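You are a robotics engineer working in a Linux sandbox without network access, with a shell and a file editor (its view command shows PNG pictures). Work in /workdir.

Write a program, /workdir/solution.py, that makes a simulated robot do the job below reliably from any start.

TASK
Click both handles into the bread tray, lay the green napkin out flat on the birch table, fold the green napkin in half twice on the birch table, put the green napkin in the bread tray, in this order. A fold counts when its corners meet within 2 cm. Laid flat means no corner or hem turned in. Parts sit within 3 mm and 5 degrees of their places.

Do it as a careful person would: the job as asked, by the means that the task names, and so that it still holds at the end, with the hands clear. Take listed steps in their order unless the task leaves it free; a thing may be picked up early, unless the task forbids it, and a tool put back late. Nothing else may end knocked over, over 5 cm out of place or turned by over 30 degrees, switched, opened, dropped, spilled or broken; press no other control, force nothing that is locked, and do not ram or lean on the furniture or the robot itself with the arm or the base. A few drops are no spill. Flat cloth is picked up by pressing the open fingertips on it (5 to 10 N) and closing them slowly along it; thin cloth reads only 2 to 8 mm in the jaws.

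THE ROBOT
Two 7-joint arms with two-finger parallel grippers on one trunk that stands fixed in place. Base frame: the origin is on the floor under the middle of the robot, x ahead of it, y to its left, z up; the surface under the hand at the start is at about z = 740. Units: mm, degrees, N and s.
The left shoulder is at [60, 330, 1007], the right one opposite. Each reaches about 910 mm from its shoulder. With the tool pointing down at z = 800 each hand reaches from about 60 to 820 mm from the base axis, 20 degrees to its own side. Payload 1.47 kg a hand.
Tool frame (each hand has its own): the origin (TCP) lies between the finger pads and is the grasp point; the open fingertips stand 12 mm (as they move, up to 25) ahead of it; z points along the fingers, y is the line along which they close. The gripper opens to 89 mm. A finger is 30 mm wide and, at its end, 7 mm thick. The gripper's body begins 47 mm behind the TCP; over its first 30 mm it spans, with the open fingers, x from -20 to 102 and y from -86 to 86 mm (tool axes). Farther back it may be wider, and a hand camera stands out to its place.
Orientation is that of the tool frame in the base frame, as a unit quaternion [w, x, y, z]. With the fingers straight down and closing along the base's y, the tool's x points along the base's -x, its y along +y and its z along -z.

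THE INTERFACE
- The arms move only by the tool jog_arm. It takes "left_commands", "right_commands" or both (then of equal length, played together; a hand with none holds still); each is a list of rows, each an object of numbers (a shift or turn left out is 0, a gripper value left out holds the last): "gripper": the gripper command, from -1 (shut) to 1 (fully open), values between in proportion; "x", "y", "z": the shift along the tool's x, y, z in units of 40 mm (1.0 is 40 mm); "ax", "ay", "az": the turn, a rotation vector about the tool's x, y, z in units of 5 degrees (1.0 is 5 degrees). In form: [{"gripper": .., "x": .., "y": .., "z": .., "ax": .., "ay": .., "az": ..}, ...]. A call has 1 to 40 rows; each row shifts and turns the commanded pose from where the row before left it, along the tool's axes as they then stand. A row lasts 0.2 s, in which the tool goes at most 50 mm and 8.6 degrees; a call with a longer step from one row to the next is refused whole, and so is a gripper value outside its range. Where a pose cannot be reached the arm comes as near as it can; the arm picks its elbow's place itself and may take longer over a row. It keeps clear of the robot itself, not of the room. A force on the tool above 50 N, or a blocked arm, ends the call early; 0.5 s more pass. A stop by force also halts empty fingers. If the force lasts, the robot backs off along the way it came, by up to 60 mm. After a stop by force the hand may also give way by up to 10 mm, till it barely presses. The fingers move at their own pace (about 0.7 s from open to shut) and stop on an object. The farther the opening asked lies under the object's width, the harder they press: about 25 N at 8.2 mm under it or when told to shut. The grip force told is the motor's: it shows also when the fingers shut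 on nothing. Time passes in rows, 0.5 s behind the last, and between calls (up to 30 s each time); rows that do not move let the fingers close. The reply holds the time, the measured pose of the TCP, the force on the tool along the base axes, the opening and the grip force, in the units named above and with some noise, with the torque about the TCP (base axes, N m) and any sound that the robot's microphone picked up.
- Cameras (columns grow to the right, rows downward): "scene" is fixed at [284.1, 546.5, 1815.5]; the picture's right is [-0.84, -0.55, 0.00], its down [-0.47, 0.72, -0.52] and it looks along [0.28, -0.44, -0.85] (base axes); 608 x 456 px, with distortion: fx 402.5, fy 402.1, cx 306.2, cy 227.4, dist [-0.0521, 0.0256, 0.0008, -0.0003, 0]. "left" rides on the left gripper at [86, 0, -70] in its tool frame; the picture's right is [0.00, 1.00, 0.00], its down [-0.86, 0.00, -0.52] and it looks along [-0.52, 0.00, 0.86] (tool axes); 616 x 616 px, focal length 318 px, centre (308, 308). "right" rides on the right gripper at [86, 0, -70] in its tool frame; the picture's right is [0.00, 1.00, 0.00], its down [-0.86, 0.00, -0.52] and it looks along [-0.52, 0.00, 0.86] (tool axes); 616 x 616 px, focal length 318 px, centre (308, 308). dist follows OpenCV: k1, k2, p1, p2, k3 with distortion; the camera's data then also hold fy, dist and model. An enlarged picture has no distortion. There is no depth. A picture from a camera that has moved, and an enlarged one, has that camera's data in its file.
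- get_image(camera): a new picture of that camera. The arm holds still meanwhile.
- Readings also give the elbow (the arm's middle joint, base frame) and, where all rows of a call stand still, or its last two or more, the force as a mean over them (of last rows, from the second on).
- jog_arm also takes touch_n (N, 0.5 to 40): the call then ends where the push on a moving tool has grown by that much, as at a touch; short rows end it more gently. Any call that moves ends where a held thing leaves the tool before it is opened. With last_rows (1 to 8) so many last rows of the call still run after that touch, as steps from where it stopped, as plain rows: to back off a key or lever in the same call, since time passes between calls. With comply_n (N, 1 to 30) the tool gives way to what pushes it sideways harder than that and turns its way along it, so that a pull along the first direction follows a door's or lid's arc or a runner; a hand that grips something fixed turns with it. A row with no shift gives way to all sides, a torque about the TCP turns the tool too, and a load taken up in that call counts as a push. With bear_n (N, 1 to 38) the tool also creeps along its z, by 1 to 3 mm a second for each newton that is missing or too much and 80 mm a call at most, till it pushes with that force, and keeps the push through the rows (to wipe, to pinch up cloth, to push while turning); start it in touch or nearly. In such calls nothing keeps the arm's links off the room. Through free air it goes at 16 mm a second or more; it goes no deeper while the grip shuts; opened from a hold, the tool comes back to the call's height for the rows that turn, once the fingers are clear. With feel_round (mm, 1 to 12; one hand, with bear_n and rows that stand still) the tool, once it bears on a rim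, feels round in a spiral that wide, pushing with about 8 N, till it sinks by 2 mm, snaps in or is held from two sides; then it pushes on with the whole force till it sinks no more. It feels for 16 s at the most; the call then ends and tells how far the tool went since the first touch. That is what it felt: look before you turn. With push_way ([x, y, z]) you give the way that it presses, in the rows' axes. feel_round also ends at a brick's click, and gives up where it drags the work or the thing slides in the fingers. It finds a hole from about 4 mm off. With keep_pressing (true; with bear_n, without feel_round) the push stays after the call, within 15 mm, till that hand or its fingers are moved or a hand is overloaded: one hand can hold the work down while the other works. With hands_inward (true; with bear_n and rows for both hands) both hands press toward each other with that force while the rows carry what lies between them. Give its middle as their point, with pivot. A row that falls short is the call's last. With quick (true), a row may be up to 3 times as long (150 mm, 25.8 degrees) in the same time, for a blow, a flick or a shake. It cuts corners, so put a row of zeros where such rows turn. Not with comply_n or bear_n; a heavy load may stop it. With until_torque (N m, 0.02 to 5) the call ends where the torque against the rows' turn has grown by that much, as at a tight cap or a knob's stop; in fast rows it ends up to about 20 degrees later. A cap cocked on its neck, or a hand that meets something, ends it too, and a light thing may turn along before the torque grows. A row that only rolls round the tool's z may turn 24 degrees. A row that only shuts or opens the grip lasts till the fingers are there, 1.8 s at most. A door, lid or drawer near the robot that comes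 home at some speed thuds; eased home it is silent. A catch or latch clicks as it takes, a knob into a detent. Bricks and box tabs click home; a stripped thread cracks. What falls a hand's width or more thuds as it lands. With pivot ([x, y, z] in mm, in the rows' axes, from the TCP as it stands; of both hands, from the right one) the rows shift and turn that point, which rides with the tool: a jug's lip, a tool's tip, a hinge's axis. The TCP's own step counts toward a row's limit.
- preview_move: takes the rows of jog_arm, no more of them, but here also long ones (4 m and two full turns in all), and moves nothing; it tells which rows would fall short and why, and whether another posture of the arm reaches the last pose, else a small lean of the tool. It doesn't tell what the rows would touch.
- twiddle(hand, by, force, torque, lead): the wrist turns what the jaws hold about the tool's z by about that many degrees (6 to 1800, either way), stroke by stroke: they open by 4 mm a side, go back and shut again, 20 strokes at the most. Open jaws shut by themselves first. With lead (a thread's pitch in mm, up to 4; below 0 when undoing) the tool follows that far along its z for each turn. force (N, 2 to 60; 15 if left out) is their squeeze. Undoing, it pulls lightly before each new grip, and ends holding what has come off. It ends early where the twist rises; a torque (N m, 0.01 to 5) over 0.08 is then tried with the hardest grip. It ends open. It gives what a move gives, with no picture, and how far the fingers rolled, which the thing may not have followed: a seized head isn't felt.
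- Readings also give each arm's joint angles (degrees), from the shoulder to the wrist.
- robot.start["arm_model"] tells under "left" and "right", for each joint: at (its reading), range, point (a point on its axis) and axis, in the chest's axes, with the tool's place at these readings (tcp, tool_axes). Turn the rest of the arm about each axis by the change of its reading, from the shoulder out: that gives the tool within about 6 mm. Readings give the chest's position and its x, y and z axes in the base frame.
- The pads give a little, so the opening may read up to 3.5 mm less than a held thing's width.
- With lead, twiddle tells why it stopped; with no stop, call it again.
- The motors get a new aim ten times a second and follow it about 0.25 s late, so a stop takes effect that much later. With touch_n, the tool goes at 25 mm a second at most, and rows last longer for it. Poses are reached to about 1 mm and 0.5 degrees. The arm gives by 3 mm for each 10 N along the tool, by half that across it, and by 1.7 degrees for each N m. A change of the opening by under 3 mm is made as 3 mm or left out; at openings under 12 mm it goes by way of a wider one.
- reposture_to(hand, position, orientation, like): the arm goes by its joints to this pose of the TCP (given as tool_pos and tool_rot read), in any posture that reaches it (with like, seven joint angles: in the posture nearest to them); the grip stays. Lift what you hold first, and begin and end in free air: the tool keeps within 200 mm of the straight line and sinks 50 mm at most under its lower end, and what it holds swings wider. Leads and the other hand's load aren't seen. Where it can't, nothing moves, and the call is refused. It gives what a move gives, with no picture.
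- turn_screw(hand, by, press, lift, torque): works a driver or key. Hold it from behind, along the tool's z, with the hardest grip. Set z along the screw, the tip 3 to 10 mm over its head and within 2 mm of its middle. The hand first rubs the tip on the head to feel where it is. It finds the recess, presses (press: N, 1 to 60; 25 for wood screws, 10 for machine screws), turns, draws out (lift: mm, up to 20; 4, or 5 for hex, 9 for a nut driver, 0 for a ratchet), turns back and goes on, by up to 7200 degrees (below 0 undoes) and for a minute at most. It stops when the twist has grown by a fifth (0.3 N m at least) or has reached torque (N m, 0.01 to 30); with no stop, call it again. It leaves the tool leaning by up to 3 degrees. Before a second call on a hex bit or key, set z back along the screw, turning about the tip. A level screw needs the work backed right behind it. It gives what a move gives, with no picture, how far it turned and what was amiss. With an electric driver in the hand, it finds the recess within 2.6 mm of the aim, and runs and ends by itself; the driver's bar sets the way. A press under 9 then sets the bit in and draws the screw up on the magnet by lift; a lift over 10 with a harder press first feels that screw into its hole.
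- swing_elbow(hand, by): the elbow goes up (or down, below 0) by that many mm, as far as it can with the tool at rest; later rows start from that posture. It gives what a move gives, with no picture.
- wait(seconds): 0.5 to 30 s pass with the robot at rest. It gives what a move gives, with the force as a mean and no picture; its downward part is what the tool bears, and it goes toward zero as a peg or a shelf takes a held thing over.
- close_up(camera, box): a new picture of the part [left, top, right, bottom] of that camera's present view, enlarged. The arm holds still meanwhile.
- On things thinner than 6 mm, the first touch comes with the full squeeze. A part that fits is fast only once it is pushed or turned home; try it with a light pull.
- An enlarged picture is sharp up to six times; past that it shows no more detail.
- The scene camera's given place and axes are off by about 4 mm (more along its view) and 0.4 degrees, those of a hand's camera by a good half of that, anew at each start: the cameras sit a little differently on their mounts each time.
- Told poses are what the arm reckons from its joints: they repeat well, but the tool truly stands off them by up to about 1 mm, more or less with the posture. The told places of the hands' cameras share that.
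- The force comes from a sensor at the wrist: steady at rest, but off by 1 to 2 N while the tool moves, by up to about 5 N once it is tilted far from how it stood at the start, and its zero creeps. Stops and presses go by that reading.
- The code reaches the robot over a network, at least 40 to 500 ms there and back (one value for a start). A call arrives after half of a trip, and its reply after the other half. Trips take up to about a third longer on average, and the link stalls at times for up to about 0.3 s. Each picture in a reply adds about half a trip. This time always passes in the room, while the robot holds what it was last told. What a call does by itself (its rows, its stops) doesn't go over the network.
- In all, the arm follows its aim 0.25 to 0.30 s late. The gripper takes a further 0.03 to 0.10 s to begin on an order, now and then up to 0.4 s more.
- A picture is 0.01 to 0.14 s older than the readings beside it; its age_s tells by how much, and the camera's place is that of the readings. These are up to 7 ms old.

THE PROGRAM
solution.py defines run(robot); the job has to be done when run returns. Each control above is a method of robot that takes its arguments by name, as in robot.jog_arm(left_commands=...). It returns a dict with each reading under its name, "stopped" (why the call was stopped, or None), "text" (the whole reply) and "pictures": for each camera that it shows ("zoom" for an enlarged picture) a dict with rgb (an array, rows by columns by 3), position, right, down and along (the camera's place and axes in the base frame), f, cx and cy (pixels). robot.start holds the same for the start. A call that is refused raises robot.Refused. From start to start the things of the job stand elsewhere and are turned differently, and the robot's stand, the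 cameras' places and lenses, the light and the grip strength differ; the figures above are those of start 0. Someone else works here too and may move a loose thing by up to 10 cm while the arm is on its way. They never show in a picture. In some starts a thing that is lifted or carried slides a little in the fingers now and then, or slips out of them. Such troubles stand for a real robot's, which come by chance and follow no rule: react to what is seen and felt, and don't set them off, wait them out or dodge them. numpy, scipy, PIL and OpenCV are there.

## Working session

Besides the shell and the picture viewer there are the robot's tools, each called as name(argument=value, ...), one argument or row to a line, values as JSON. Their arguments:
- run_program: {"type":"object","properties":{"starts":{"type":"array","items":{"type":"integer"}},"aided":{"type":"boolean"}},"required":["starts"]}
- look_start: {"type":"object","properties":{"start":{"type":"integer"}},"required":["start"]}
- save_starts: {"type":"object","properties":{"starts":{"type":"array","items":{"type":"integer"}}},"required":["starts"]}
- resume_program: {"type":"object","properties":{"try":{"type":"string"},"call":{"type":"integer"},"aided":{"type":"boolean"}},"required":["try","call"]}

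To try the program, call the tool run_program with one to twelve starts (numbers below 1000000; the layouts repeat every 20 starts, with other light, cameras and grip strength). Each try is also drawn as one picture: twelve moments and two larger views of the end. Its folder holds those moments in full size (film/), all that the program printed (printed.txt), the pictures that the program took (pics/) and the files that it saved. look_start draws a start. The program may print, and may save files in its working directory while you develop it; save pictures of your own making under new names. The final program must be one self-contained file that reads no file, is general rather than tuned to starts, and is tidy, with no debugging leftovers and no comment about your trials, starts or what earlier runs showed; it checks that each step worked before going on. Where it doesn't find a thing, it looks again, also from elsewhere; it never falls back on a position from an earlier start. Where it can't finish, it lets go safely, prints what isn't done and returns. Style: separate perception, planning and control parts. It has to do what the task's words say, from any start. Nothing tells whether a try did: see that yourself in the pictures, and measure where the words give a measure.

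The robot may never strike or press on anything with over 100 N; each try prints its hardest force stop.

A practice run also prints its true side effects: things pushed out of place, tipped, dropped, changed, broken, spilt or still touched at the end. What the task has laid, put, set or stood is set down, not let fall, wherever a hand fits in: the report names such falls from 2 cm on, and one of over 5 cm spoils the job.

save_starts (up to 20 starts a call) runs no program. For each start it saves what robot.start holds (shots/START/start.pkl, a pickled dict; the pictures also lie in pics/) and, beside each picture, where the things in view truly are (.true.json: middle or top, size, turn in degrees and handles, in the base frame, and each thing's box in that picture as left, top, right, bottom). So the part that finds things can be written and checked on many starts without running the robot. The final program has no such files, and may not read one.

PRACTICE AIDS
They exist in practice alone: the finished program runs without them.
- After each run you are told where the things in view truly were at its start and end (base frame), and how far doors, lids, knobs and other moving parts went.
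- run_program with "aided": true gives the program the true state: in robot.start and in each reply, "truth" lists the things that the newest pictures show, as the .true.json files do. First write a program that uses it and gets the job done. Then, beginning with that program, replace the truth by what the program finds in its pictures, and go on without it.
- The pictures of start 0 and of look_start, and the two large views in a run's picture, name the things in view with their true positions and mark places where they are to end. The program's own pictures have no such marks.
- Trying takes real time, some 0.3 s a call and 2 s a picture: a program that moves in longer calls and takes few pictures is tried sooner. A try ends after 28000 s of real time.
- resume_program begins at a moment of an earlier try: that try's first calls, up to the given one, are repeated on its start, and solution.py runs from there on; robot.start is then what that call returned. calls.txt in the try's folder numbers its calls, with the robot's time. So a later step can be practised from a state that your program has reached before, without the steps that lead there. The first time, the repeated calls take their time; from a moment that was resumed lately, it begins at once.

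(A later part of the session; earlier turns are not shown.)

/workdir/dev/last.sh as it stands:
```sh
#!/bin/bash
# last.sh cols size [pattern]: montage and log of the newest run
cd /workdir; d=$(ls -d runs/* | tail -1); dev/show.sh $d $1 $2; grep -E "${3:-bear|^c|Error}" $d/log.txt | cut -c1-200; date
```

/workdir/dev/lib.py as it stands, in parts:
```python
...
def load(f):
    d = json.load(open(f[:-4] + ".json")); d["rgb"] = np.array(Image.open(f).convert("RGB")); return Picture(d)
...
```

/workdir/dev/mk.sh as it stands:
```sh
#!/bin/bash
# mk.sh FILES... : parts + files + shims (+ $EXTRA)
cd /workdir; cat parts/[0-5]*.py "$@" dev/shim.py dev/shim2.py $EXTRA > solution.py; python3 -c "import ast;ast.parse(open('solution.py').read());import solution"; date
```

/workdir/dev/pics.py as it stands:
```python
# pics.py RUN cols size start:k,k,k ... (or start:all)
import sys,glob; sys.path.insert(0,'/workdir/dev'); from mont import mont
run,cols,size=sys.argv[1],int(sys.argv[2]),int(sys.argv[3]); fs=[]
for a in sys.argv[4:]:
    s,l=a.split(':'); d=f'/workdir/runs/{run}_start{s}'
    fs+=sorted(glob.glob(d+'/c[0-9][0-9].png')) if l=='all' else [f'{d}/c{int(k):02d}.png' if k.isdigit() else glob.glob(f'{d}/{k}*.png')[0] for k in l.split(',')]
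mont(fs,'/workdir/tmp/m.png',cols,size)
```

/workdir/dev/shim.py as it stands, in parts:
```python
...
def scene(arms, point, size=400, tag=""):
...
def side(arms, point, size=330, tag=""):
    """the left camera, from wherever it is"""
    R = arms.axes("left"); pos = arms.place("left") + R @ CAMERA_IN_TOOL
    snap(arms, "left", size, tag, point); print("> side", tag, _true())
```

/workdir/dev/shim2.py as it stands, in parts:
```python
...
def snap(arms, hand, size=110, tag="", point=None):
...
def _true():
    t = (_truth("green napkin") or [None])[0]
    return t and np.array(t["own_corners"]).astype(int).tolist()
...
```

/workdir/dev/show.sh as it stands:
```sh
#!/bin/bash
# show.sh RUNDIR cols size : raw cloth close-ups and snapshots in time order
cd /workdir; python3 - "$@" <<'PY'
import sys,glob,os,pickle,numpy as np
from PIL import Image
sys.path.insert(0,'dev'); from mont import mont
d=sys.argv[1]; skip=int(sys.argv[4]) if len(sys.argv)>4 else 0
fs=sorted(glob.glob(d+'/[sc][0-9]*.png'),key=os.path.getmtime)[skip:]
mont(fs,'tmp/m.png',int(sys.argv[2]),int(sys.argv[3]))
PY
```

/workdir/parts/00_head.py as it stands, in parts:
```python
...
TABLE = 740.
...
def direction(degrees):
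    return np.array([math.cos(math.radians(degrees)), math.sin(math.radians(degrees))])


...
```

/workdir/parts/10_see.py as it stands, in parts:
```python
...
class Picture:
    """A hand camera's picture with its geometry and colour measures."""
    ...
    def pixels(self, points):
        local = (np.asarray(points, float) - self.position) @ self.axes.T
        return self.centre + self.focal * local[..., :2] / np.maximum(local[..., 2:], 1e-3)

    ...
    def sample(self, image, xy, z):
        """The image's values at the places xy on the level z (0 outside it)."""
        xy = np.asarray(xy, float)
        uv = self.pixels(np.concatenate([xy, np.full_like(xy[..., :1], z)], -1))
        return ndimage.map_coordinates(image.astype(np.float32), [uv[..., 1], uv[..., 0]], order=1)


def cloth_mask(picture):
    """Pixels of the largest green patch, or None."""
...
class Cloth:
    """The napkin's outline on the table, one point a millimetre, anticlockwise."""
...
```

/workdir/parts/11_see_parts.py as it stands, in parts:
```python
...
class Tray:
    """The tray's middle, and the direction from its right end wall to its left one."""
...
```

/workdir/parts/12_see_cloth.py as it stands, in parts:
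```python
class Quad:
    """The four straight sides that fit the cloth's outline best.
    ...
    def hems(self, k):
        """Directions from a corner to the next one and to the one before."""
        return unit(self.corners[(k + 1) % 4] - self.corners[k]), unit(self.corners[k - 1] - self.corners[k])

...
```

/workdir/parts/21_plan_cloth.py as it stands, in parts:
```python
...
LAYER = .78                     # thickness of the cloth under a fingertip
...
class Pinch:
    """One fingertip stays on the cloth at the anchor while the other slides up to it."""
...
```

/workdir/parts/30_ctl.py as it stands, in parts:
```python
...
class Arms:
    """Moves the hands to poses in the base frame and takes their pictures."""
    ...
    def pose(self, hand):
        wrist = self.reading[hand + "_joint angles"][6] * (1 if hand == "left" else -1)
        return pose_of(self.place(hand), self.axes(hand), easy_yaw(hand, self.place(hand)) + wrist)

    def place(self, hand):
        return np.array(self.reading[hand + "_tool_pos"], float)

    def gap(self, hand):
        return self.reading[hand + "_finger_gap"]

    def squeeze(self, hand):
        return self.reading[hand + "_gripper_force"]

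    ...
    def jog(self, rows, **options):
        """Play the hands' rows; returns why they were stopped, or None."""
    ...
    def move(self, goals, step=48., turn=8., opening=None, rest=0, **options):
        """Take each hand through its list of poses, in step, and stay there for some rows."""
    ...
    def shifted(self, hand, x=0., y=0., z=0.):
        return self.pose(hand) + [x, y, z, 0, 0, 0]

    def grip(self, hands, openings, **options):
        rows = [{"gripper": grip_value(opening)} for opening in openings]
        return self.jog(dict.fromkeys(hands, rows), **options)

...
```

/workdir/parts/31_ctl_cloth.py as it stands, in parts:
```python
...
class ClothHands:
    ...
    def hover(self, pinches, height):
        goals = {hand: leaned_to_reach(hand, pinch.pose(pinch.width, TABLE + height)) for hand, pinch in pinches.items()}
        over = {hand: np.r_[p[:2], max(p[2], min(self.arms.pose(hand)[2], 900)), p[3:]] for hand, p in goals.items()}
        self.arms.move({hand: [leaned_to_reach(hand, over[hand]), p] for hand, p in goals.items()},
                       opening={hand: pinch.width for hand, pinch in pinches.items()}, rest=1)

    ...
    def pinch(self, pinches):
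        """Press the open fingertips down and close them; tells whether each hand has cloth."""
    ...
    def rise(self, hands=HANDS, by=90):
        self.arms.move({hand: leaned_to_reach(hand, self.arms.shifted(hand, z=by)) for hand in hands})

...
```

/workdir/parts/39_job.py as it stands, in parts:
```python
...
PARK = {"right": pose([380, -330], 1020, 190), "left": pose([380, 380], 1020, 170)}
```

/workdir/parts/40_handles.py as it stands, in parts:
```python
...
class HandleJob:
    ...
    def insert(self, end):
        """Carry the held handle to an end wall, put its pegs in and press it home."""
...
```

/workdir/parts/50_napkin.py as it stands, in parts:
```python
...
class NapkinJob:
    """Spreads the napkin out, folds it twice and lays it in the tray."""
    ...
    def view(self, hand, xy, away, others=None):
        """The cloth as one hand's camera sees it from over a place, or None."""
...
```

```bash
cd /workdir && dev/last.sh 4 400 "jog_arm|^>|Err" | cut -c1-150 | tail -32
```

```text
    #1 t=261.2 jog_arm  | r [415.2, -409.7, 1110.2, 179.5, 14.7, -0.2] F[0.1, -0.2, 0.1] M[0.01, 0.02, 0.03] g49.9/0
    #3 t=263.0 jog_arm  | l [498.1, 189.7, 1030.0, 162.0, 14.0, -4.7] F[1.1, 0.3, 1.3] M[-0.04, 0.19, -0.04] g88.4/0 | r [379.3, -331.1, 1019.8, 190.2
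    #6 t=267.0 jog_arm  | l [479.3, 430.0, 859.1, 270.3, 0.5, -35.0] F[1.2, 0.2, 0.5] M[0.03, 0.09, -0.11] g88.4/0
    #7 t=271.0 jog_arm  | r [479.2, 161.6, 810.6, 90.9, 3.8, -0.4] F[-0.3, 0.3, -0.1] M[-0.06, -0.05, 0.02] g42.1/0
    #8 t=272.6 jog_arm  | r [479.6, 161.6, 766.4, 90.9, 3.6, 0.5] F[0.1, -0.2, -0.2] M[0.02, 0.02, 0.03] g42.1/0
    #9 t=275.8 jog_arm {'bear_n': 15.0} | r [489.3, 167.8, 767.1, 91.3, 10.3, 0.7] F[-8.6, -0.9, 14.2] M[-0.23, 0.32, -0.09] g12.0/13
    #10 t=277.0 jog_arm  | r [491.2, 166.4, 767.2, 90.9, 11.1, 0.8] F[-4.3, 1.3, 7.4] M[-0.08, 0.11, -0.04] g12.0/13
    #11 t=278.0 jog_arm  | r [491.4, 166.2, 767.0, 91.1, 10.8, 0.7] F[-4.4, 1.7, 7.0] M[-0.05, 0.05, -0.05] g10.9/28
    #12 t=279.7 jog_arm  | r [491.5, 166.0, 767.1, 91.1, 11.0, 0.7] F[-0.2, -0.1, 0.3] M[0.01, -0.04, 0.01] g10.4/28
    #13 t=286.2 jog_arm  | r [491.7, 165.9, 767.1, 91.1, 11.0, 0.5] F[0.1, -0.2, 0.9] M[0.0, -0.08, 0.01] g10.4/26
    #14 t=292.8 jog_arm  | r [491.5, 166.8, 767.0, 91.1, 10.8, 0.4] F[-0.4, 0.6, 1.2] M[-0.01, -0.07, 0.02] g10.9/25
> pinched True {'r': ([502.0, 162.0], -179, 10.9)}
> side pinched [[647, 249, 752], [646, 252, 741], [647, 256, 742], [652, 242, 742]]
    #17 t=295.1 jog_arm  | r [585.1, 156.3, 875.3, 89.7, 0.2, 0.2] F[-0.2, -0.4, -0.7] M[0.06, -0.04, -0.01] g10.9/26 right hand out of reach, approac
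> side hang [[649, 252, 751], [651, 255, 741], [651, 259, 742], [658, 246, 743]]
> scene hang [[649, 252, 751], [651, 255, 741], [651, 259, 742], [657, 246, 743]]
    #21 t=299.5 jog_arm  | l [440.4, -66.6, 900.0, 270.3, 0.8, -35.8] F[-1.4, 2.0, 1.2] M[-0.19, -0.27, 0.18] g88.4/0 | r [530.6, 9.9, 999.5, 90.2, 0.
    #22 t=305.3 jog_arm  | r [532.6, -481.2, 934.9, 90.2, -0.1, -0.1] F[-0.5, 0.1, -0.8] M[0.01, -0.07, 0.01] g10.9/26
> side lay0 [[535, -373, 789], [508, -369, 781], [494, -286, 746], [553, -333, 741]]
    #24 t=306.9 jog_arm  | r [484.3, -482.0, 924.8, 89.6, 0.1, -0.1] F[-0.1, -0.2, -0.4] M[0.05, -0.03, 0.01] g10.9/26
> side lay1 [[524, -380, 778], [499, -372, 769], [496, -289, 741], [553, -334, 741]]
    #26 t=308.4 jog_arm  | r [438.6, -483.2, 890.0, 90.2, 0.2, 0.4] F[-0.2, 0.1, -0.7] M[-0.02, -0.04, 0.0] g10.9/26
> side lay2 [[522, -384, 772], [501, -369, 775], [499, -288, 741], [556, -338, 741]]
    #28 t=310.4 jog_arm  | r [378.9, -483.2, 835.0, 90.2, 0.0, -0.2] F[-0.2, 0.0, -0.5] M[0.0, -0.03, 0.01] g10.9/25
> side lay3 [[509, -393, 785], [498, -373, 778], [500, -288, 741], [559, -345, 744]]
    #30 t=312.2 jog_arm  | r [320.5, -482.4, 782.8, 89.7, -0.2, 0.0] F[-0.1, -0.1, -0.5] M[0.02, -0.03, 0.0] g10.9/26
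> side lay4 [[470, -407, 763], [472, -388, 763], [519, -309, 741], [546, -376, 741]]
    #32 t=313.5 jog_arm  | r [320.8, -482.5, 783.0, 89.7, -0.2, 0.0] F[-0.2, -0.1, -0.4] M[0.01, 0.01, 0.01] g29.9/0
    #33 t=314.5 jog_arm  | r [321.0, -482.4, 872.9, 89.7, 0.1, -0.1] F[-0.5, 0.0, -0.5] M[0.01, -0.07, 0.01] g30.4/0
    #34 t=317.9 jog_arm  | l [379.2, 379.2, 1020.6, 170.0, -0.0, -0.3] F[0.5, -0.2, 0.6] M[0.02, 0.05, 0.0] g88.4/0
    #35 t=320.4 jog_arm  | r [320.2, -454.4, 1030.4, 154.7, 13.6, -6.6] F[0.0, 0.1, -0.6] M[-0.02, 0.0, 0.03] g88.9/0
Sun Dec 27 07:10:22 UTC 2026
```

View /workdir/tmp/m.png

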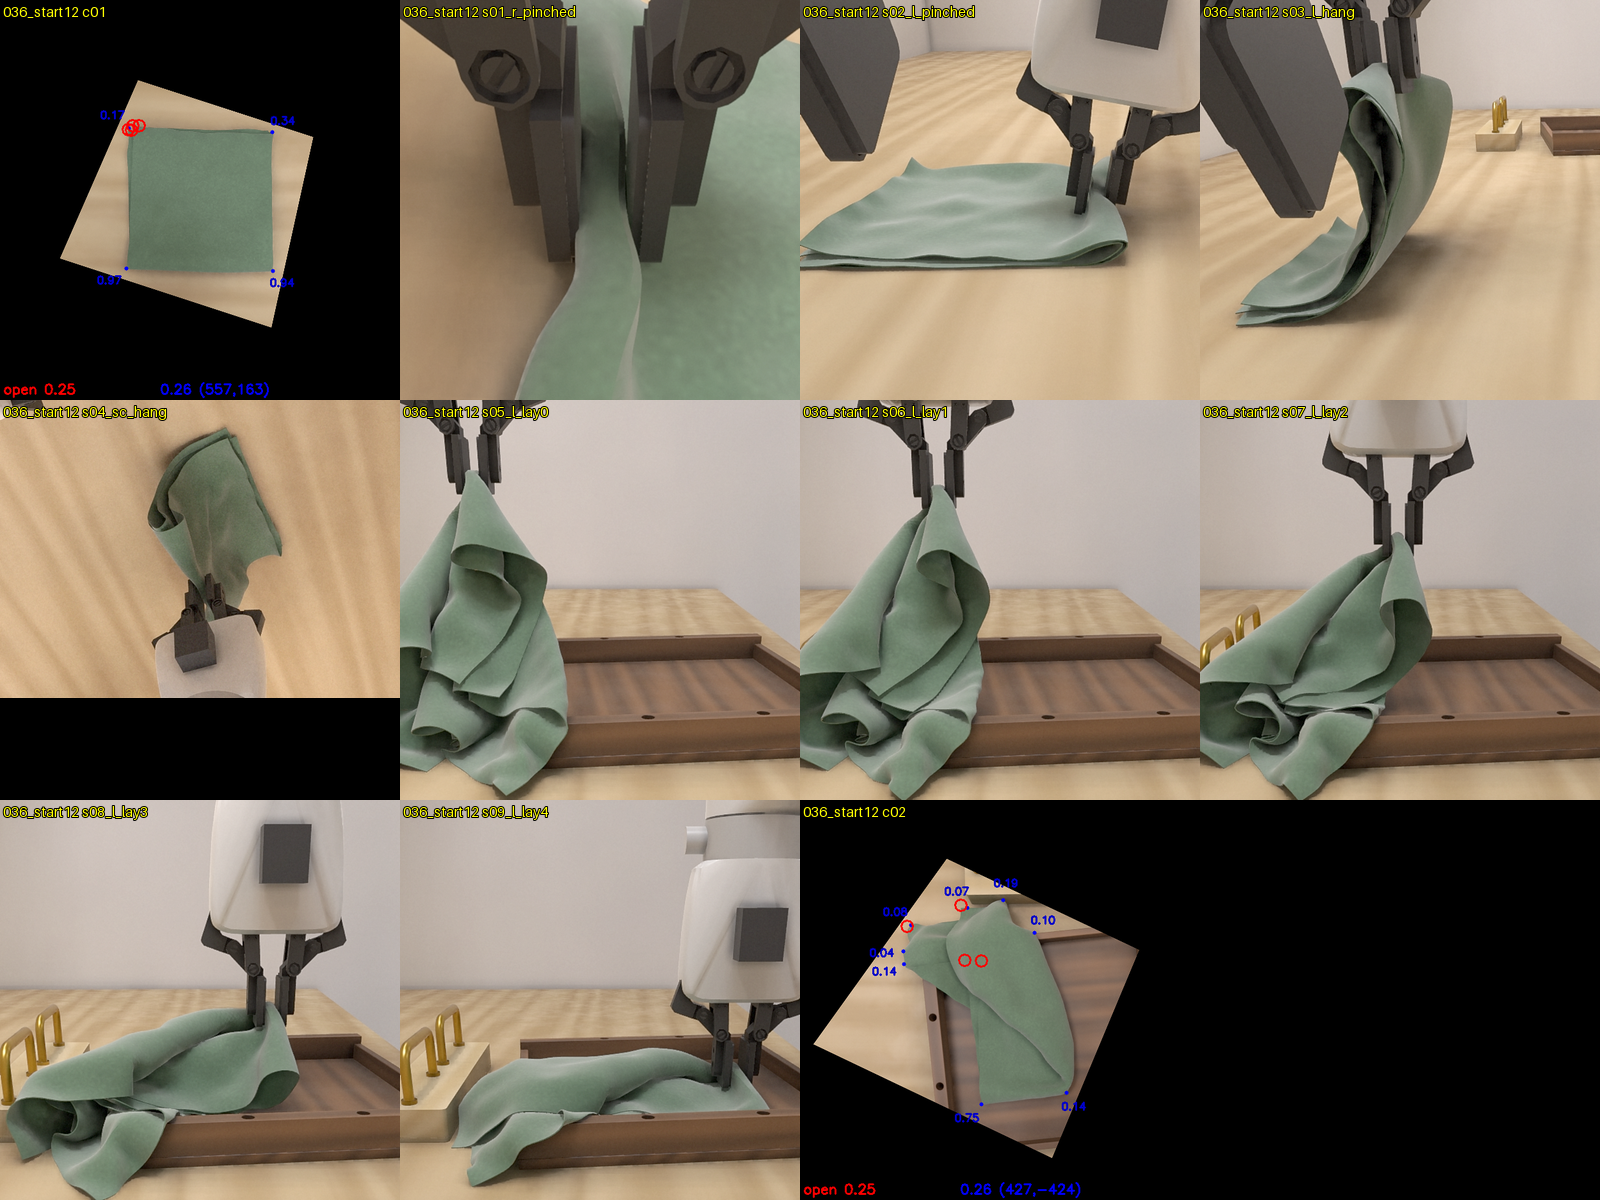

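```bash
cd /workdir && cat > dev/e22.py <<'E'
def run(robot):
    arms = Arms(robot); job = NapkinJob(arms); H = job.hands
    tray = Tray(np.array([379., -484.]), direction(96))
    tip = np.array([467., 74.]); inward = direction(45)
    p = Pinch(tip + 36 * inward, -inward, 44., 135., 4 * LAYER)
    arms.move({"left": pose([480, 330], 900, 270, [0, -35])})
    print("! pinch", H.pinch({"right": p}), arms.gap("right"), arms.squeeze("right"))
    snap(arms, "right", 90, "pinched")
    foot = p.anchor
    arms.move({"right": [pose(foot + [-10, -10], 830, 135), pose(foot + [-50, -60], 930, 135)]}, step=25, rest=3)
    side(arms, arms.place("right") + [50, 50, -100], 330, "rising")
    arms.move({"right": [pose(foot + [-60, -120], 1040, 135)]}, step=25, rest=3)
    side(arms, arms.place("right") - [0, 0, 130], 330, "hang")
    scene(arms, arms.place("right") - [0, 0, 130], 360, "hang")
    m = tray.middle; d = direction(51)
    arms.move({"right": pose(m + 195 * d, 1040, 141), "left": pose([m[0] - 60, m[1] + 450], 930, 300, [15, -30])}, step=32, rest=3)
    for k, (x, z) in enumerate([(195, 995), (120, 985), (60, 945), (-20, 870), (-90, 783)]):
        arms.move({"right": pose(m + x * d, z, 141)}, step=20, rest=1)
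        side(arms, np.r_[m + 60 * d, 850], 400, "lay%d" % k)
    arms.grip(["right"], [12, 30])
    H.rise(["right"])
    arms.move({"left": PARK["left"]})
    job.view("right", m, 380)
    print("!", _true())
E
dev/mk.sh dev/e22.py
```

```text
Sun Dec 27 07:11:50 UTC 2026
```

resume_program(
  try="031_start12",
  call=136,
  aided=true,
)

```text
start 12: the program ran to its end; ended at 301 s after 30 calls; force stops 0; side effects: none; picture: runs/037_start12/film.png
truly, at the start (base frame, mm): bread tray middle [379.0, -484.0, 756.0], turned -84.0 degrees; brass handle middle [583.0, -563.0, 779.0], turned -179.0 degrees; brass handle middle [581.0, -443.0, 779.0], turned -179.0 degrees; green napkin middle [462.0, 168.0, 761.0], its own corners [[370.0, 119.0, 741.0], [414.0, 233.0, 741.0], [447.0, 192.0, 771.0], [514.0, 76.0, 741.0]], 21% lying open; birch table top [596.0, -430.0, 740.0], turned -90.0 degrees; bread tray top [379.0, -484.0, 748.0], turned -84.0 degrees; handle block middle [582.0, -503.0, 753.0], turned -89.0 degrees
truly, at the end (base frame, mm): bread tray middle [379.0, -484.0, 756.0], turned -84.0 degrees; brass handle middle [583.0, -563.0, 779.0], turned -179.0 degrees; brass handle middle [581.0, -443.0, 779.0], turned -179.0 degrees; green napkin middle [371.0, -473.0, 751.0], its own corners [[436.0, -371.0, 759.0], [421.0, -370.0, 749.0], [431.0, -367.0, 751.0], [441.0, -376.0, 749.0]], 26% lying open; birch table top [596.0, -430.0, 740.0], turned -90.0 degrees; bread tray top [379.0, -484.0, 748.0], turned -84.0 degrees; handle block middle [582.0, -503.0, 753.0], turned -89.0 degrees
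real 219 s; ! pinch True 3.6 18.1 ! [[436, -371, 759], [421, -370, 749], [431, -367, 751], [441, -376, 749]]
```

```bash
cd /workdir && dev/last.sh 4 400 "^>|Err|reach|stopped" | cut -c1-150 | tail -32
```

```text
> pinched True {'r': ([492.0, 99.0], -135, 3.6)}
> side rising [[459, 126, 750], [454, 128, 741], [453, 132, 742], [462, 120, 742]]
> side hang [[396, -9, 798], [385, -21, 799], [384, -20, 795], [399, -21, 798]]
> scene hang [[394, -9, 798], [383, -20, 799], [382, -19, 795], [396, -22, 798]]
> side lay0 [[468, -321, 753], [457, -331, 762], [455, -328, 750], [470, -332, 753]]
> side lay1 [[456, -318, 752], [446, -329, 763], [447, -319, 751], [459, -322, 752]]
> side lay2 [[458, -343, 778], [431, -358, 766], [445, -348, 777], [455, -353, 773]]
> side lay3 [[434, -357, 763], [419, -365, 749], [428, -358, 751], [439, -364, 749]]
> side lay4 [[436, -372, 759], [421, -370, 749], [430, -368, 751], [441, -377, 749]]
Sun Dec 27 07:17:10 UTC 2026
```

View /workdir/tmp/m.png

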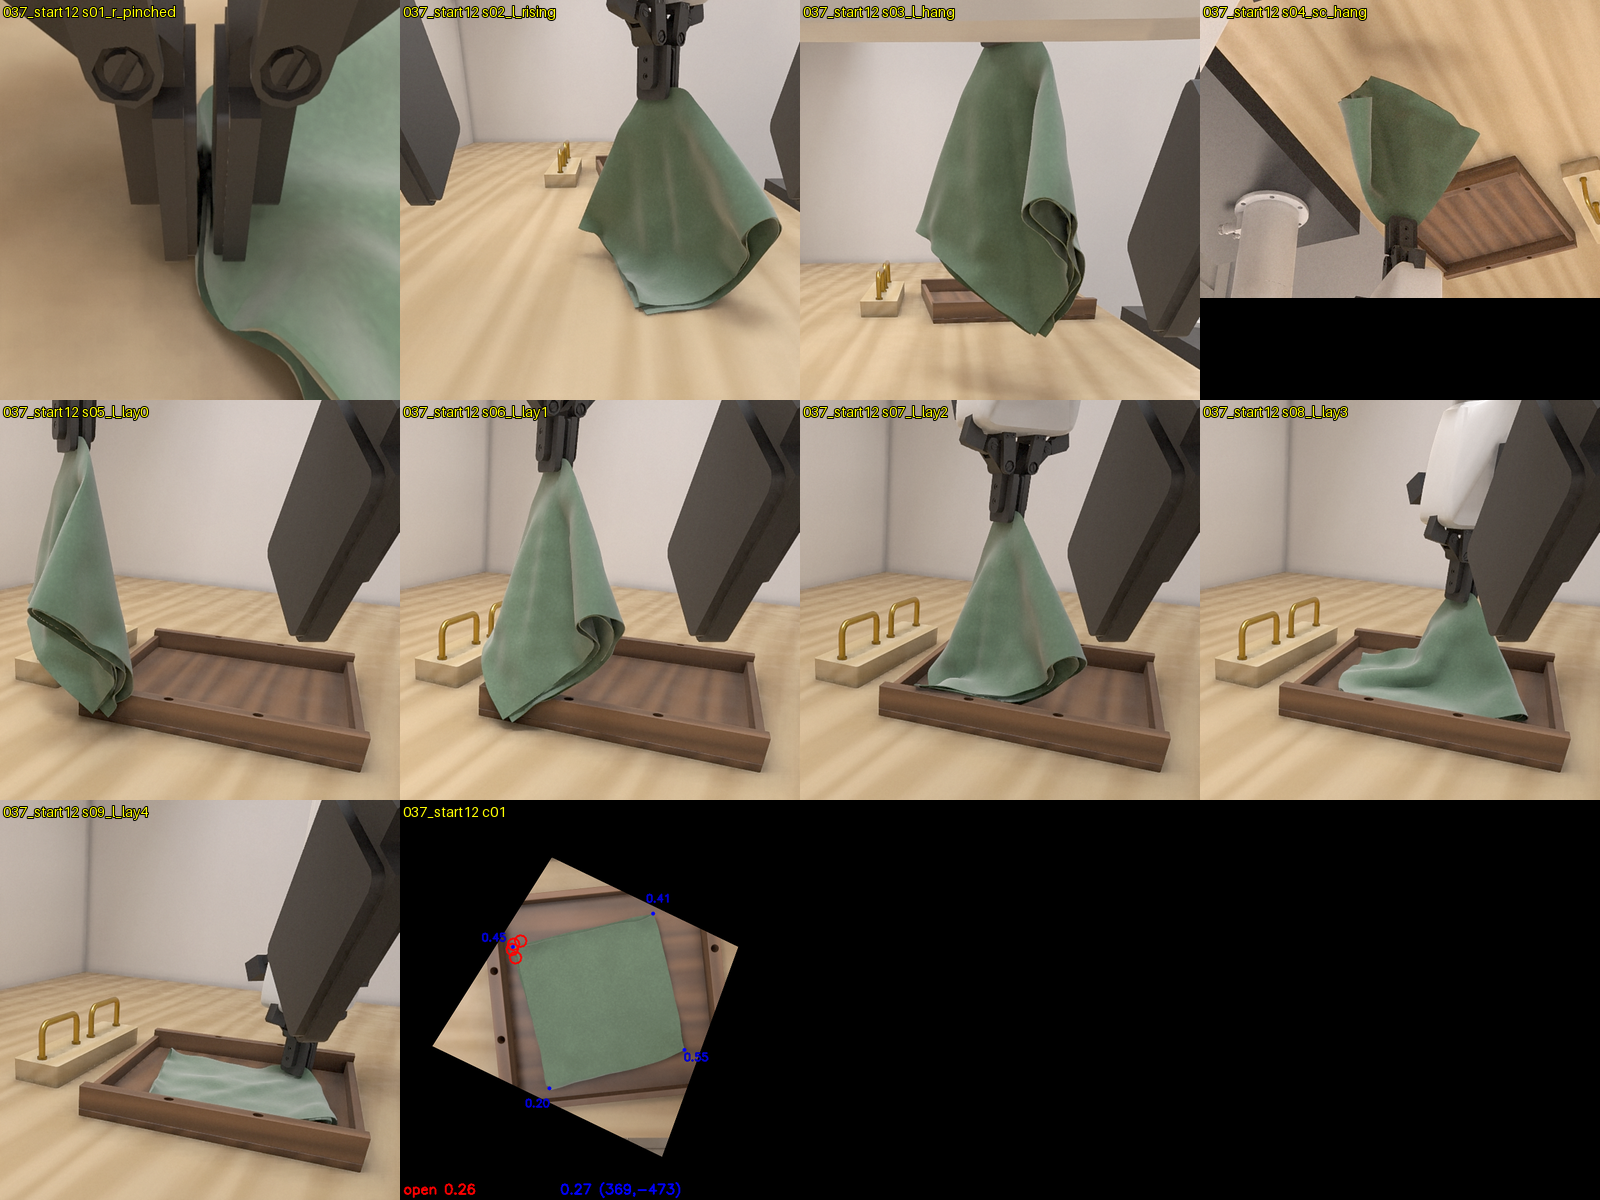

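```bash
cd /workdir && python3 dev/brief.py 031 0 1 9 10 | cut -c1-900; python3 dev/pics.py 031 6 270 0:4,5,6,7,8,9 1:6,7,8,9,10,11; ls runs/031_start1/c*.png | wc -l
```

```text
0: c1=.22 SHAKE Pl2.0 c2=.40 Pr4.3 c3=.46 Pl1.6 c4=.73 relay 0 342 -31 1 Pl2.3r2.0 c5=.90 relay 0 355 -2 1 Pl1.6r2.0 c6=.90 relay 0 348 -1 1 STOP:3 (right hand): the held thing left the tool; the co Pl2.0r2.0 c7=.91 relay 0 350 -3 1 Pl2.0r2.0 c8=.91 relay 0 348 -2 1 STOP:3 (right hand): the held thing left the tool; the co Pl2.0r2.0 c9=.90 relay 0 345 -2 1 STOP:3 (right hand): the held thing left the tool; the co Pl2.3r2.0 c10=.91 relay 0 350 -2 1 Pl2.3r2.3 ath>.Trouble: the napkin does not come to lie flat
1: c1=.23 c2=.24 SHAKE Pl3.2 c3=.24 Pr2.8 c4=.28 Pl3.7 c5=.42 c6=.41 SHAKE Pl2.1 c7=.52 Pr2.1 c8=.37 c9=.39 c10=.39 SHAKE Pl2.3 c11=.30 Pr9.2 c12=.46 Pl2.3 c13=.96 relay 0 341 6 1 Pl3.2r1.6 c14=.93 relay 0 346 -4 -1 Pl2.1r2.1 c15=1.00 iron [3] STOP:2 (left hand): the held thing left the tool; the com c16=1.01 relay 1 346 -3 -1 Pl2.1r2.1 c17=1.01 iron [2] ath>.Trouble: the napkin does not come to lie flat
9: c1=.23 c2=.23 SHAKE Pl2.4 c3=.27 Pr2.4 c4=.36 c5=.37 c6=.36 SHAKE STOP:3 (left hand): the held thing left the tool; the com Pl0.0 c7=.36 SHAKE Pl1.9 c8=.40 Pr1.9 c9=.36 Pl1.9 c10=.39 c11=.39 SHAKE Pl1.9 c12=.39 Pr1.9 c13=.42 Pl1.9 c14=.93 relay 0 316 -3 1 Pl1.9r1.9 c15=.98 flat t=318 fold 1.0 Pl1.9r1.6 c16=.50 fold 1 True t=361 fold 3.0 Pl2.4r3.2 c17=.26 fold 2 True t=401 carry Pl4.9r2.7 c18=.27
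10: c1=.27 c2=.27 SHAKE Pl2.4 c3=.36 Pr1.9 c4=.24 Pl0.0 c5=.24
17
```

View /workdir/tmp/m.png

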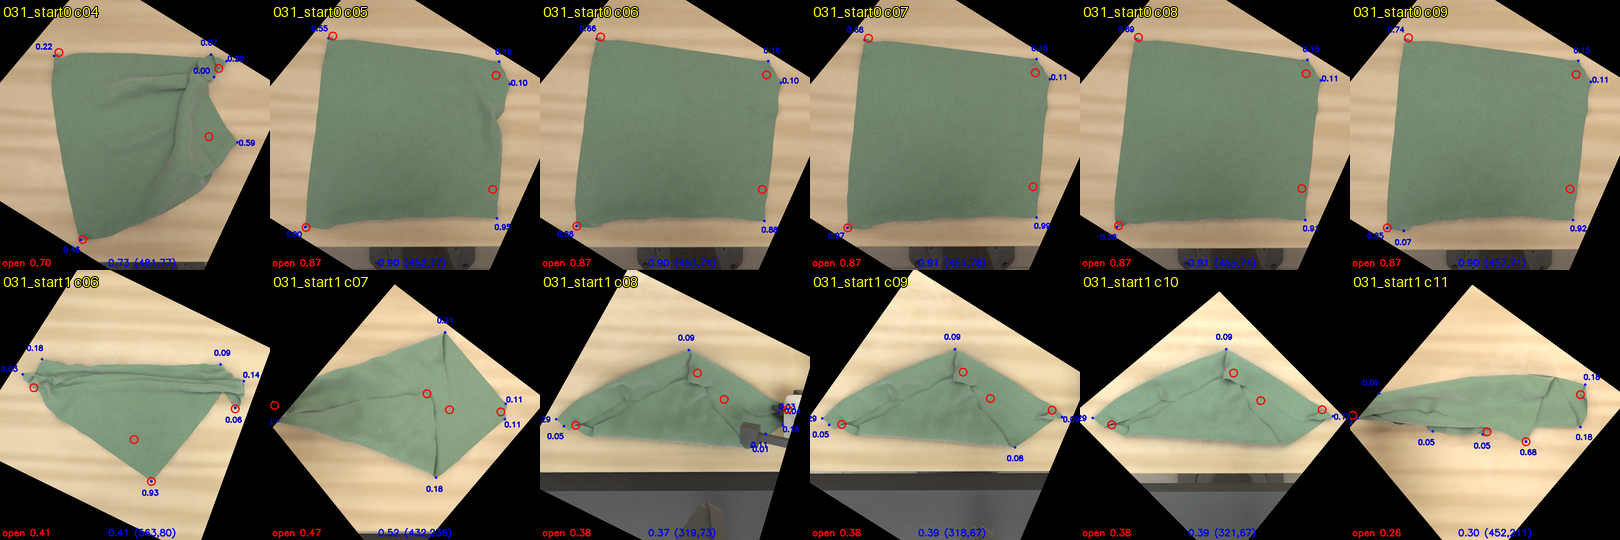

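```bash
cd /workdir && grep -E "jog_arm" runs/037_start12/log.txt | sed -n 3,9p | cut -c1-170; python3 - <<'E'
import sys,glob,pickle,numpy as np,itertools,cv2
sys.path.insert(0,'.'); import solution as S
from scipy import ndimage
fs=[]
for f in sorted(glob.glob('runs/02[4-9]_start*/c*.pkl')+glob.glob('runs/03*_start*/c*.pkl')):
    d,t,l=pickle.load(open(f,'rb'))
    if not t or not(.2<t['lies_open']<.29 or .46<t['lies_open']<.54): continue
    P=S.Picture(d); m=S.cloth_mask(P); c=S.Cloth(P,m)
    box=cv2.minAreaRect(c.outline.astype(np.float32))
    if c.area/(box[1][0]*box[1][1])<.88: continue
    q=S.Quad(c); k=np.array(t['own_corners'])
    D=sorted(np.linalg.norm(a-b) for a,b in itertools.combinations(k,2))
    err=D[1] if t['lies_open']>.4 else D[-1]
    u,v=np.meshgrid(np.linspace(0,1,120),np.linspace(0,1,120))
    cs=q.corners+np.array([sum(q.hems(i))*24 for i in range(4)])
    xy=(cs[0]*((1-u)*(1-v))[...,None]+cs[1]*(u*(1-v))[...,None]+cs[2]*(u*v)[...,None]+cs[3]*((1-u)*v)[...,None])
    cr=P.sample(c.creases,xy,c.level)*1000
    print(f[5:-4],t['lies_open'],'err %.0f'%err,'sides',q.sides.round(),'gaps',q.gaps.round(),'waves',np.round(q.waves),'inner',np.percentile(cr,[97,99,99.7]).round())
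E
```

```text
    #3 t=268.5 jog_arm  | r [475.6, 82.9, 766.6, 135.1, 2.9, 2.6] F[0.0, 0.1, 0.4] M[-0.02, -0.02, 0.02] g43.9/0
    #4 t=271.7 jog_arm {'bear_n': 15.0} | r [486.3, 93.8, 766.7, 135.1, 8.1, 7.9] F[-6.5, -6.2, 15.7] M[-0.18, 0.29, 0.07] g8.8/2
    #5 t=272.9 jog_arm  | r [486.7, 93.5, 766.7, 135.0, 8.2, 8.0] F[-2.9, -3.0, 7.4] M[-0.04, 0.1, 0.05] g8.3/2
    #6 t=274.0 jog_arm  | r [487.7, 94.6, 766.2, 135.0, 8.4, 8.2] F[-1.0, -0.9, 5.6] M[0.06, -0.05, 0.0] g3.6/18
    #8 t=276.9 jog_arm  | r [442.1, 38.9, 926.6, 134.8, -0.1, -0.3] F[-0.4, -0.4, -0.4] M[0.02, -0.08, 0.01] g3.1/18
    #10 t=279.5 jog_arm  | r [432.4, -20.0, 1040.2, 134.8, -0.1, -0.3] F[-0.4, -0.2, -0.5] M[0.04, -0.01, 0.01] g3.1/18
    #14 t=283.8 jog_arm  | l [320.1, -34.2, 930.1, 300.1, 14.9, -29.9] F[1.4, 0.4, 1.1] M[-0.04, 0.16, -0.16] g88.4/0 | r [503.7, -332.4, 1037.8, 141.3, -0.0, 0.3] F[-0.0
024_start4/c01 0.26 err 23 sides [175. 168. 182. 185.] gaps [9. 1. 1. 1.] waves [4. 1. 1. 3.] inner [26. 39. 52.]
025_start4/c01 0.26 err 23 sides [175. 167. 182. 186.] gaps [9. 0. 1. 1.] waves [4. 1. 1. 2.] inner [25. 37. 48.]
027_start4/c02 0.51 err 33 sides [355. 175. 353. 176.] gaps [ 3.  2. 13.  0.] waves [1. 2. 2. 2.] inner [18. 20. 23.]
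027_start4/c03 0.26 err 192 sides [177. 182. 177. 182.] gaps [4. 6. 8. 4.] waves [1. 1. 6. 1.] inner [ 86. 143. 175.]
027_start4/c04 0.25 err 66 sides [174. 189. 198. 175.] gaps [ 4.  4. 12.  5.] waves [1. 2. 1. 5.] inner [21. 24. 27.]
028_start4/c01 0.5 err 38 sides [355. 176. 353. 176.] gaps [2. 2. 5. 0.] waves [1. 1. 1. 1.] inner [17. 20. 23.]
031_start11/c10 0.51 err 5 sides [353. 177. 354. 176.] gaps [ 4.  5. -0.  2.] waves [3. 1. 1. 4.] inner [19. 22. 24.]
031_start11/c11 0.26 err 9 sides [180. 173. 180. 182.] gaps [2. 2. 4. 1.] waves [1. 1. 1. 1.] inner [21. 24. 28.]
031_start12/c09 0.5 err 16 sides [353. 176. 354. 174.] gaps [2. 8. 0. 2.] waves [4. 3. 5. 2.] inner [17. 19. 22.]
031_start12/c10 0.25 err 15 sides [178. 180. 177. 179.] gaps [4. 1. 5. 0.] waves [0. 2. 2. 2.] inner [21. 25. 27.]
031_start2/c18 0.51 err 15 sides [353. 178. 348. 174.] gaps [2. 4. 2. 1.] waves [2. 2. 1. 2.] inner [16. 18. 20.]
031_start2/c19 0.26 err 18 sides [175. 175. 180. 181.] gaps [2. 0. 4. 2.] waves [1. 1. 1. 1.] inner [20. 23. 26.]
031_start3/c15 0.5 err 8 sides [355. 173. 350. 174.] gaps [ 5.  4. -0. -1.] waves [3. 1. 5. 1.] inner [20. 23. 27.]
031_start3/c16 0.25 err 19 sides [176. 181. 176. 176.] gaps [2. 2. 4. 1.] waves [1. 2. 2. 1.] inner [21. 24. 27.]
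031_start7/c14 0.51 err 12 sides [355. 178. 354. 176.] gaps [4. 3. 2. 0.] waves [2. 3. 1. 1.] inner [15. 17. 20.]
031_start7/c15 0.5 err 12 sides [348. 178. 354. 176.] gaps [6. 3. 3. 4.] waves [5. 4. 3. 1.] inner [15. 17. 20.]
031_start7/c16 0.5 err 13 sides [346. 179. 353. 175.] gaps [4. 3. 3. 4.] waves [5. 3. 3. 2.] inner [15. 18. 21.]
031_start7/c17 0.26 err 204 sides [176. 175. 179. 182.] gaps [2. 0. 2. 1.] waves [0. 4. 1. 0.] inner [ 60.  80. 103.]
031_start7/c18 0.26 err 23 sides [183. 186. 187. 182.] gaps [1. 1. 6. 0.] waves [1. 1. 2. 1.] inner [21. 28. 41.]
031_start8/c09 0.51 err 14 sides [354. 175. 355. 176.] gaps [3. 2. 3. 3.] waves [2. 1. 2. 1.] inner [16. 19. 21.]
031_start8/c10 0.25 err 178 sides [181. 177. 177. 177.] gaps [2. 3. 3. 4.] waves [3. 2. 1. 1.] inner [ 65. 128. 148.]
031_start9/c16 0.5 err 16 sides [354. 176. 351. 176.] gaps [4. 9. 1. 3.] waves [3. 3. 4. 3.] inner [22. 25. 28.]
031_start9/c17 0.26 err 27 sides [179. 181. 179. 180.] gaps [ 1.  1. 11.  1.] waves [3. 1. 2. 0.] inner [25. 29. 32.]
031_start9/c18 0.26 err 28 sides [183. 184. 189. 180.] gaps [3. 3. 8. 2.] waves [1. 3. 2. 0.] inner [23. 26. 29.]
036_start12/c01 0.25 err 15 sides [178. 180. 178. 179.] gaps [4. 2. 5. 0.] waves [0. 2. 2. 2.] inner [21. 25. 28.]
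037_start12/c01 0.26 err 21 sides [182. 184. 185. 177.] gaps [ 8.  3.  4. -1.] waves [2. 1. 3. 2.] inner [19. 22. 25.]
```

```bash
cd /workdir && python3 - <<'E'
import sys,glob,pickle,numpy as np,itertools,cv2
sys.path.insert(0,'.'); import solution as S
ims=[]
for s,a,b in [(11,10,11),(12,9,10),(2,18,19),(3,15,16),(9,16,17)]:
    ts=[pickle.load(open(f'runs/031_start{s}/c{k:02d}.pkl','rb')) for k in (a-1,a,b)]
    K=[np.array(t[1]['own_corners']) for t in ts]
    # name corners by their place when flat
    m=K[0].mean(0); nm={}
    for i,c in enumerate(K[0]): nm[{(1,1):'L1',(1,0):'L2',(0,0):'L3',(0,1):'L4'}[(int(c[0]>m[0]),int(c[1]>m[1]))]]=i
    print(s,'flat z',[int(K[0][nm[k]][2]-740) for k in ('L1','L2','L3','L4')],'| f1 L2-L1',K[1][nm['L2']]-K[1][nm['L1']],'L3-L4',K[1][nm['L3']]-K[1][nm['L4']],'| f2',*[(k,(K[2][nm[k]]-K[2][nm['L1']]).astype(int).tolist()) for k in ('L2','L3','L4')])
    for j,names in ((1,('L1',)),(1,('L4',)),(2,('L1',))):
        P=S.Picture(ts[j][0]); c=K[j][nm[names[0]]][:2]
        g=np.arange(-60,25,.33); sx=1 if names[0]=='L1' else -1
        X,Y=np.meshgrid(c[0]+(g[::-1] if sx>0 else -g),c[1]+g[::-1],indexing='ij')
        uv=P.pixels(np.dstack([X,Y,np.full_like(X,743)])).astype(np.float32)
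        im=cv2.remap(P.rgb,uv[...,0],uv[...,1],cv2.INTER_CUBIC).astype(float)
        im=np.clip((im-im.mean())*1.8+128,0,255).astype(np.uint8)
        ims.append(im)
W=np.hstack([np.vstack(ims[3*i:3*i+3]) for i in range(5)])
cv2.imwrite('tmp/m.png',W[...,::-1])
E
```

```text
11 flat z [7, 1, 1, 7] | f1 L2-L1 [ 1. -5.  2.] L3-L4 [2. 2. 2.] | f2 ('L2', [1, -4, 1]) ('L3', [4, -3, 1]) ('L4', [-3, -4, 6])
12 flat z [12, 1, 1, 7] | f1 L2-L1 [1. 5. 1.] L3-L4 [  1. -11.  12.] | f2 ('L2', [0, 4, 1]) ('L3', [5, -10, 1]) ('L4', [3, -4, 11])
2 flat z [1, 6, 1, 7] | f1 L2-L1 [ 0. -5.  4.] L3-L4 [11. -4. 10.] | f2 ('L2', [2, -6, -1]) ('L3', [-9, 1, -1]) ('L4', [-15, -1, 3])
3 flat z [1, 5, 16, 1] | f1 L2-L1 [-2.  4.  5.] L3-L4 [ 3. -7.  1.] | f2 ('L2', [-1, 4, 0]) ('L3', [-6, -4, 16]) ('L4', [-9, 0, 16])
9 flat z [13, 10, 5, 1] | f1 L2-L1 [-6.  9. -1.] L3-L4 [  4. -11.  11.] | f2 ('L2', [-5, 6, -1]) ('L3', [14, -13, -4]) ('L4', [14, -4, 7])
```

View /workdir/tmp/m.png

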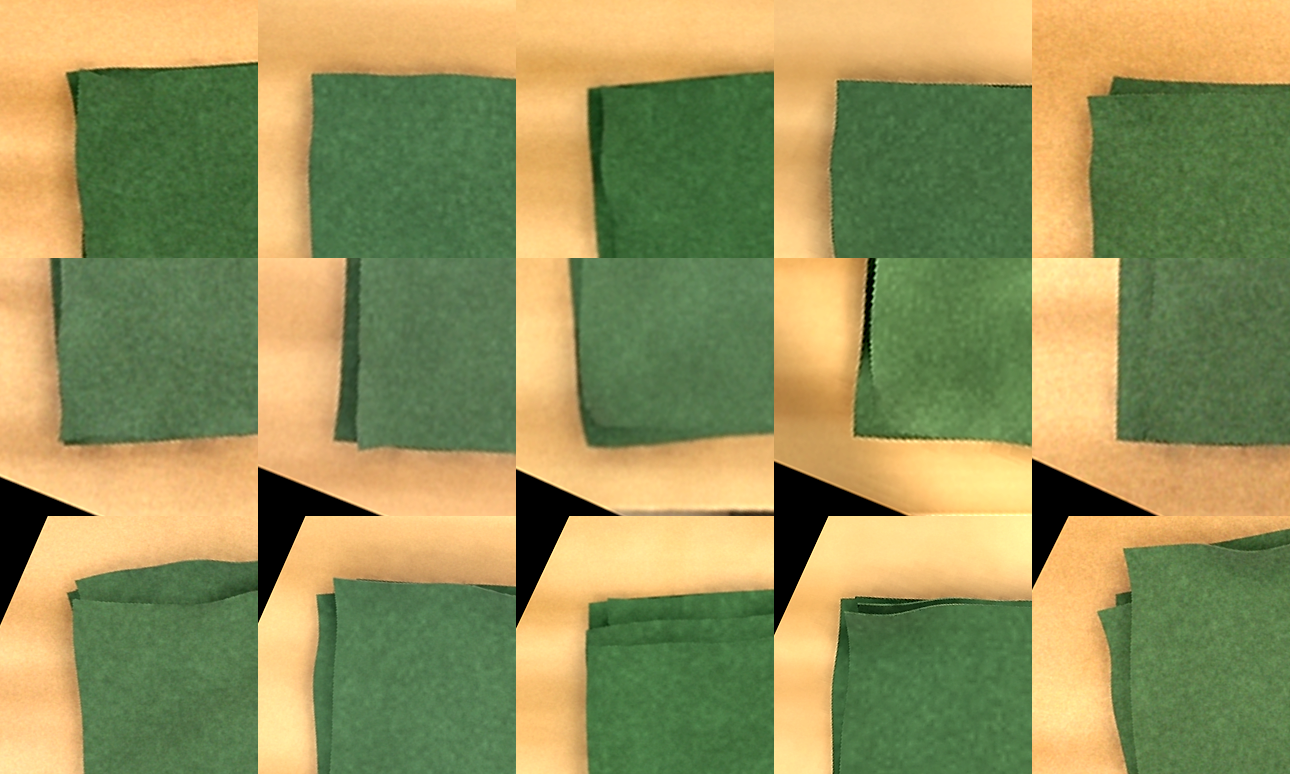

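```bash
cd /workdir && cat > dev/e23.py <<'E'
def run(robot):
    arms = Arms(robot); job = NapkinJob(arms); H = job.hands
    def look(tag):
        arms.move({"left": arms.shifted("left", z=35)}, rest=1)
        snap(arms, "left", 80, tag, np.array([640., 245., 745.])); print("!", tag, _true())
    p = Pinch(np.array([632., 238.]), np.array([1., 0]), 5., 270.)
    H.hover({"left": p}, 40); arms.move({"left": p.pose(5, TABLE + 20)}); look("before")
    for f, n in ((8, 8), (25, 22)):
        arms.move({"left": p.pose(5, TABLE + 6)}, step=14)
        arms.jog({"left": [{}] * n}, bear_n=f)
        look("press%d" % f)
    p = Pinch(np.array([621., 238.]), np.array([1., 0]), 5., 270.)
    arms.move({"left": [p.pose(5, TABLE + 25), p.pose(5, TABLE + 6)]}, step=14)
    arms.jog({"left": [{}] * 12}, bear_n=25)
    look("foot")
E
dev/mk.sh dev/e23.py
```

```text
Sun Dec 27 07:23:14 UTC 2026
```

resume_program(
  try="031_start12",
  call=136,
  aided=true,
)

```text
start 12: the program ran to its end; ended at 283 s after 16 calls; force stops 0; side effects: none; picture: runs/038_start12/film.png
truly, at the start (base frame, mm): bread tray middle [379.0, -484.0, 756.0], turned -84.0 degrees; brass handle middle [583.0, -563.0, 779.0], turned -179.0 degrees; brass handle middle [581.0, -443.0, 779.0], turned -179.0 degrees; green napkin middle [462.0, 168.0, 761.0], its own corners [[370.0, 119.0, 741.0], [414.0, 233.0, 741.0], [447.0, 192.0, 771.0], [514.0, 76.0, 741.0]], 21% lying open; birch table top [596.0, -430.0, 740.0], turned -90.0 degrees; bread tray top [379.0, -484.0, 748.0], turned -84.0 degrees; handle block middle [582.0, -503.0, 753.0], turned -89.0 degrees
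truly, at the end (base frame, mm): bread tray middle [379.0, -484.0, 756.0], turned -84.0 degrees; brass handle middle [583.0, -563.0, 779.0], turned -179.0 degrees; brass handle middle [581.0, -443.0, 779.0], turned -179.0 degrees; green napkin middle [566.0, 166.0, 743.0], its own corners [[656.0, 242.0, 753.0], [653.0, 246.0, 741.0], [653.0, 251.0, 742.0], [658.0, 236.0, 742.0]], 26% lying open; birch table top [596.0, -430.0, 740.0], turned -90.0 degrees; bread tray top [379.0, -484.0, 748.0], turned -84.0 degrees; handle block middle [582.0, -503.0, 753.0], turned -89.0 degrees
real 105 s; ! before [[648, 245, 752], [645, 249, 741], [645, 253, 742], [650, 239, 742]] ! press8 [[649, 245, 752], [645, 249, 741], [646, 253, 742], [651, 239, 742]] ! press25 [[652, 244, 752], [649, 248, 741], [650, 252, 742], [654, 238, 742]] ! foot [[656, 242, 753], [653, 246, 741], [653, 251, 742], [658, 236, 742]]
```

```bash
cd /workdir && dev/last.sh 4 320 "bear|Err|reach|stopped" | cut -c1-150 | tail -32
```

```text
    #6 t=269.6 jog_arm {'bear_n': 8} | l [636.2, 238.0, 768.0, 269.9, 0.1, -0.1] F[-0.8, 0.0, 6.6] M[-0.03, 0.06, -0.01] g4.4/0
    #10 t=276.7 jog_arm {'bear_n': 25} | l [638.9, 236.2, 767.7, 269.8, 1.0, -0.0] F[-4.4, 1.1, 23.0] M[-0.08, 0.3, -0.04] g4.7/0
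    #14 t=282.1 jog_arm {'bear_n': 25} | l [628.4, 236.1, 767.6, 270.0, 0.7, -0.4] F[-4.4, 1.2, 21.5] M[0.05, 0.24, -0.02] g4.7/0
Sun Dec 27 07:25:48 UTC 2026
```

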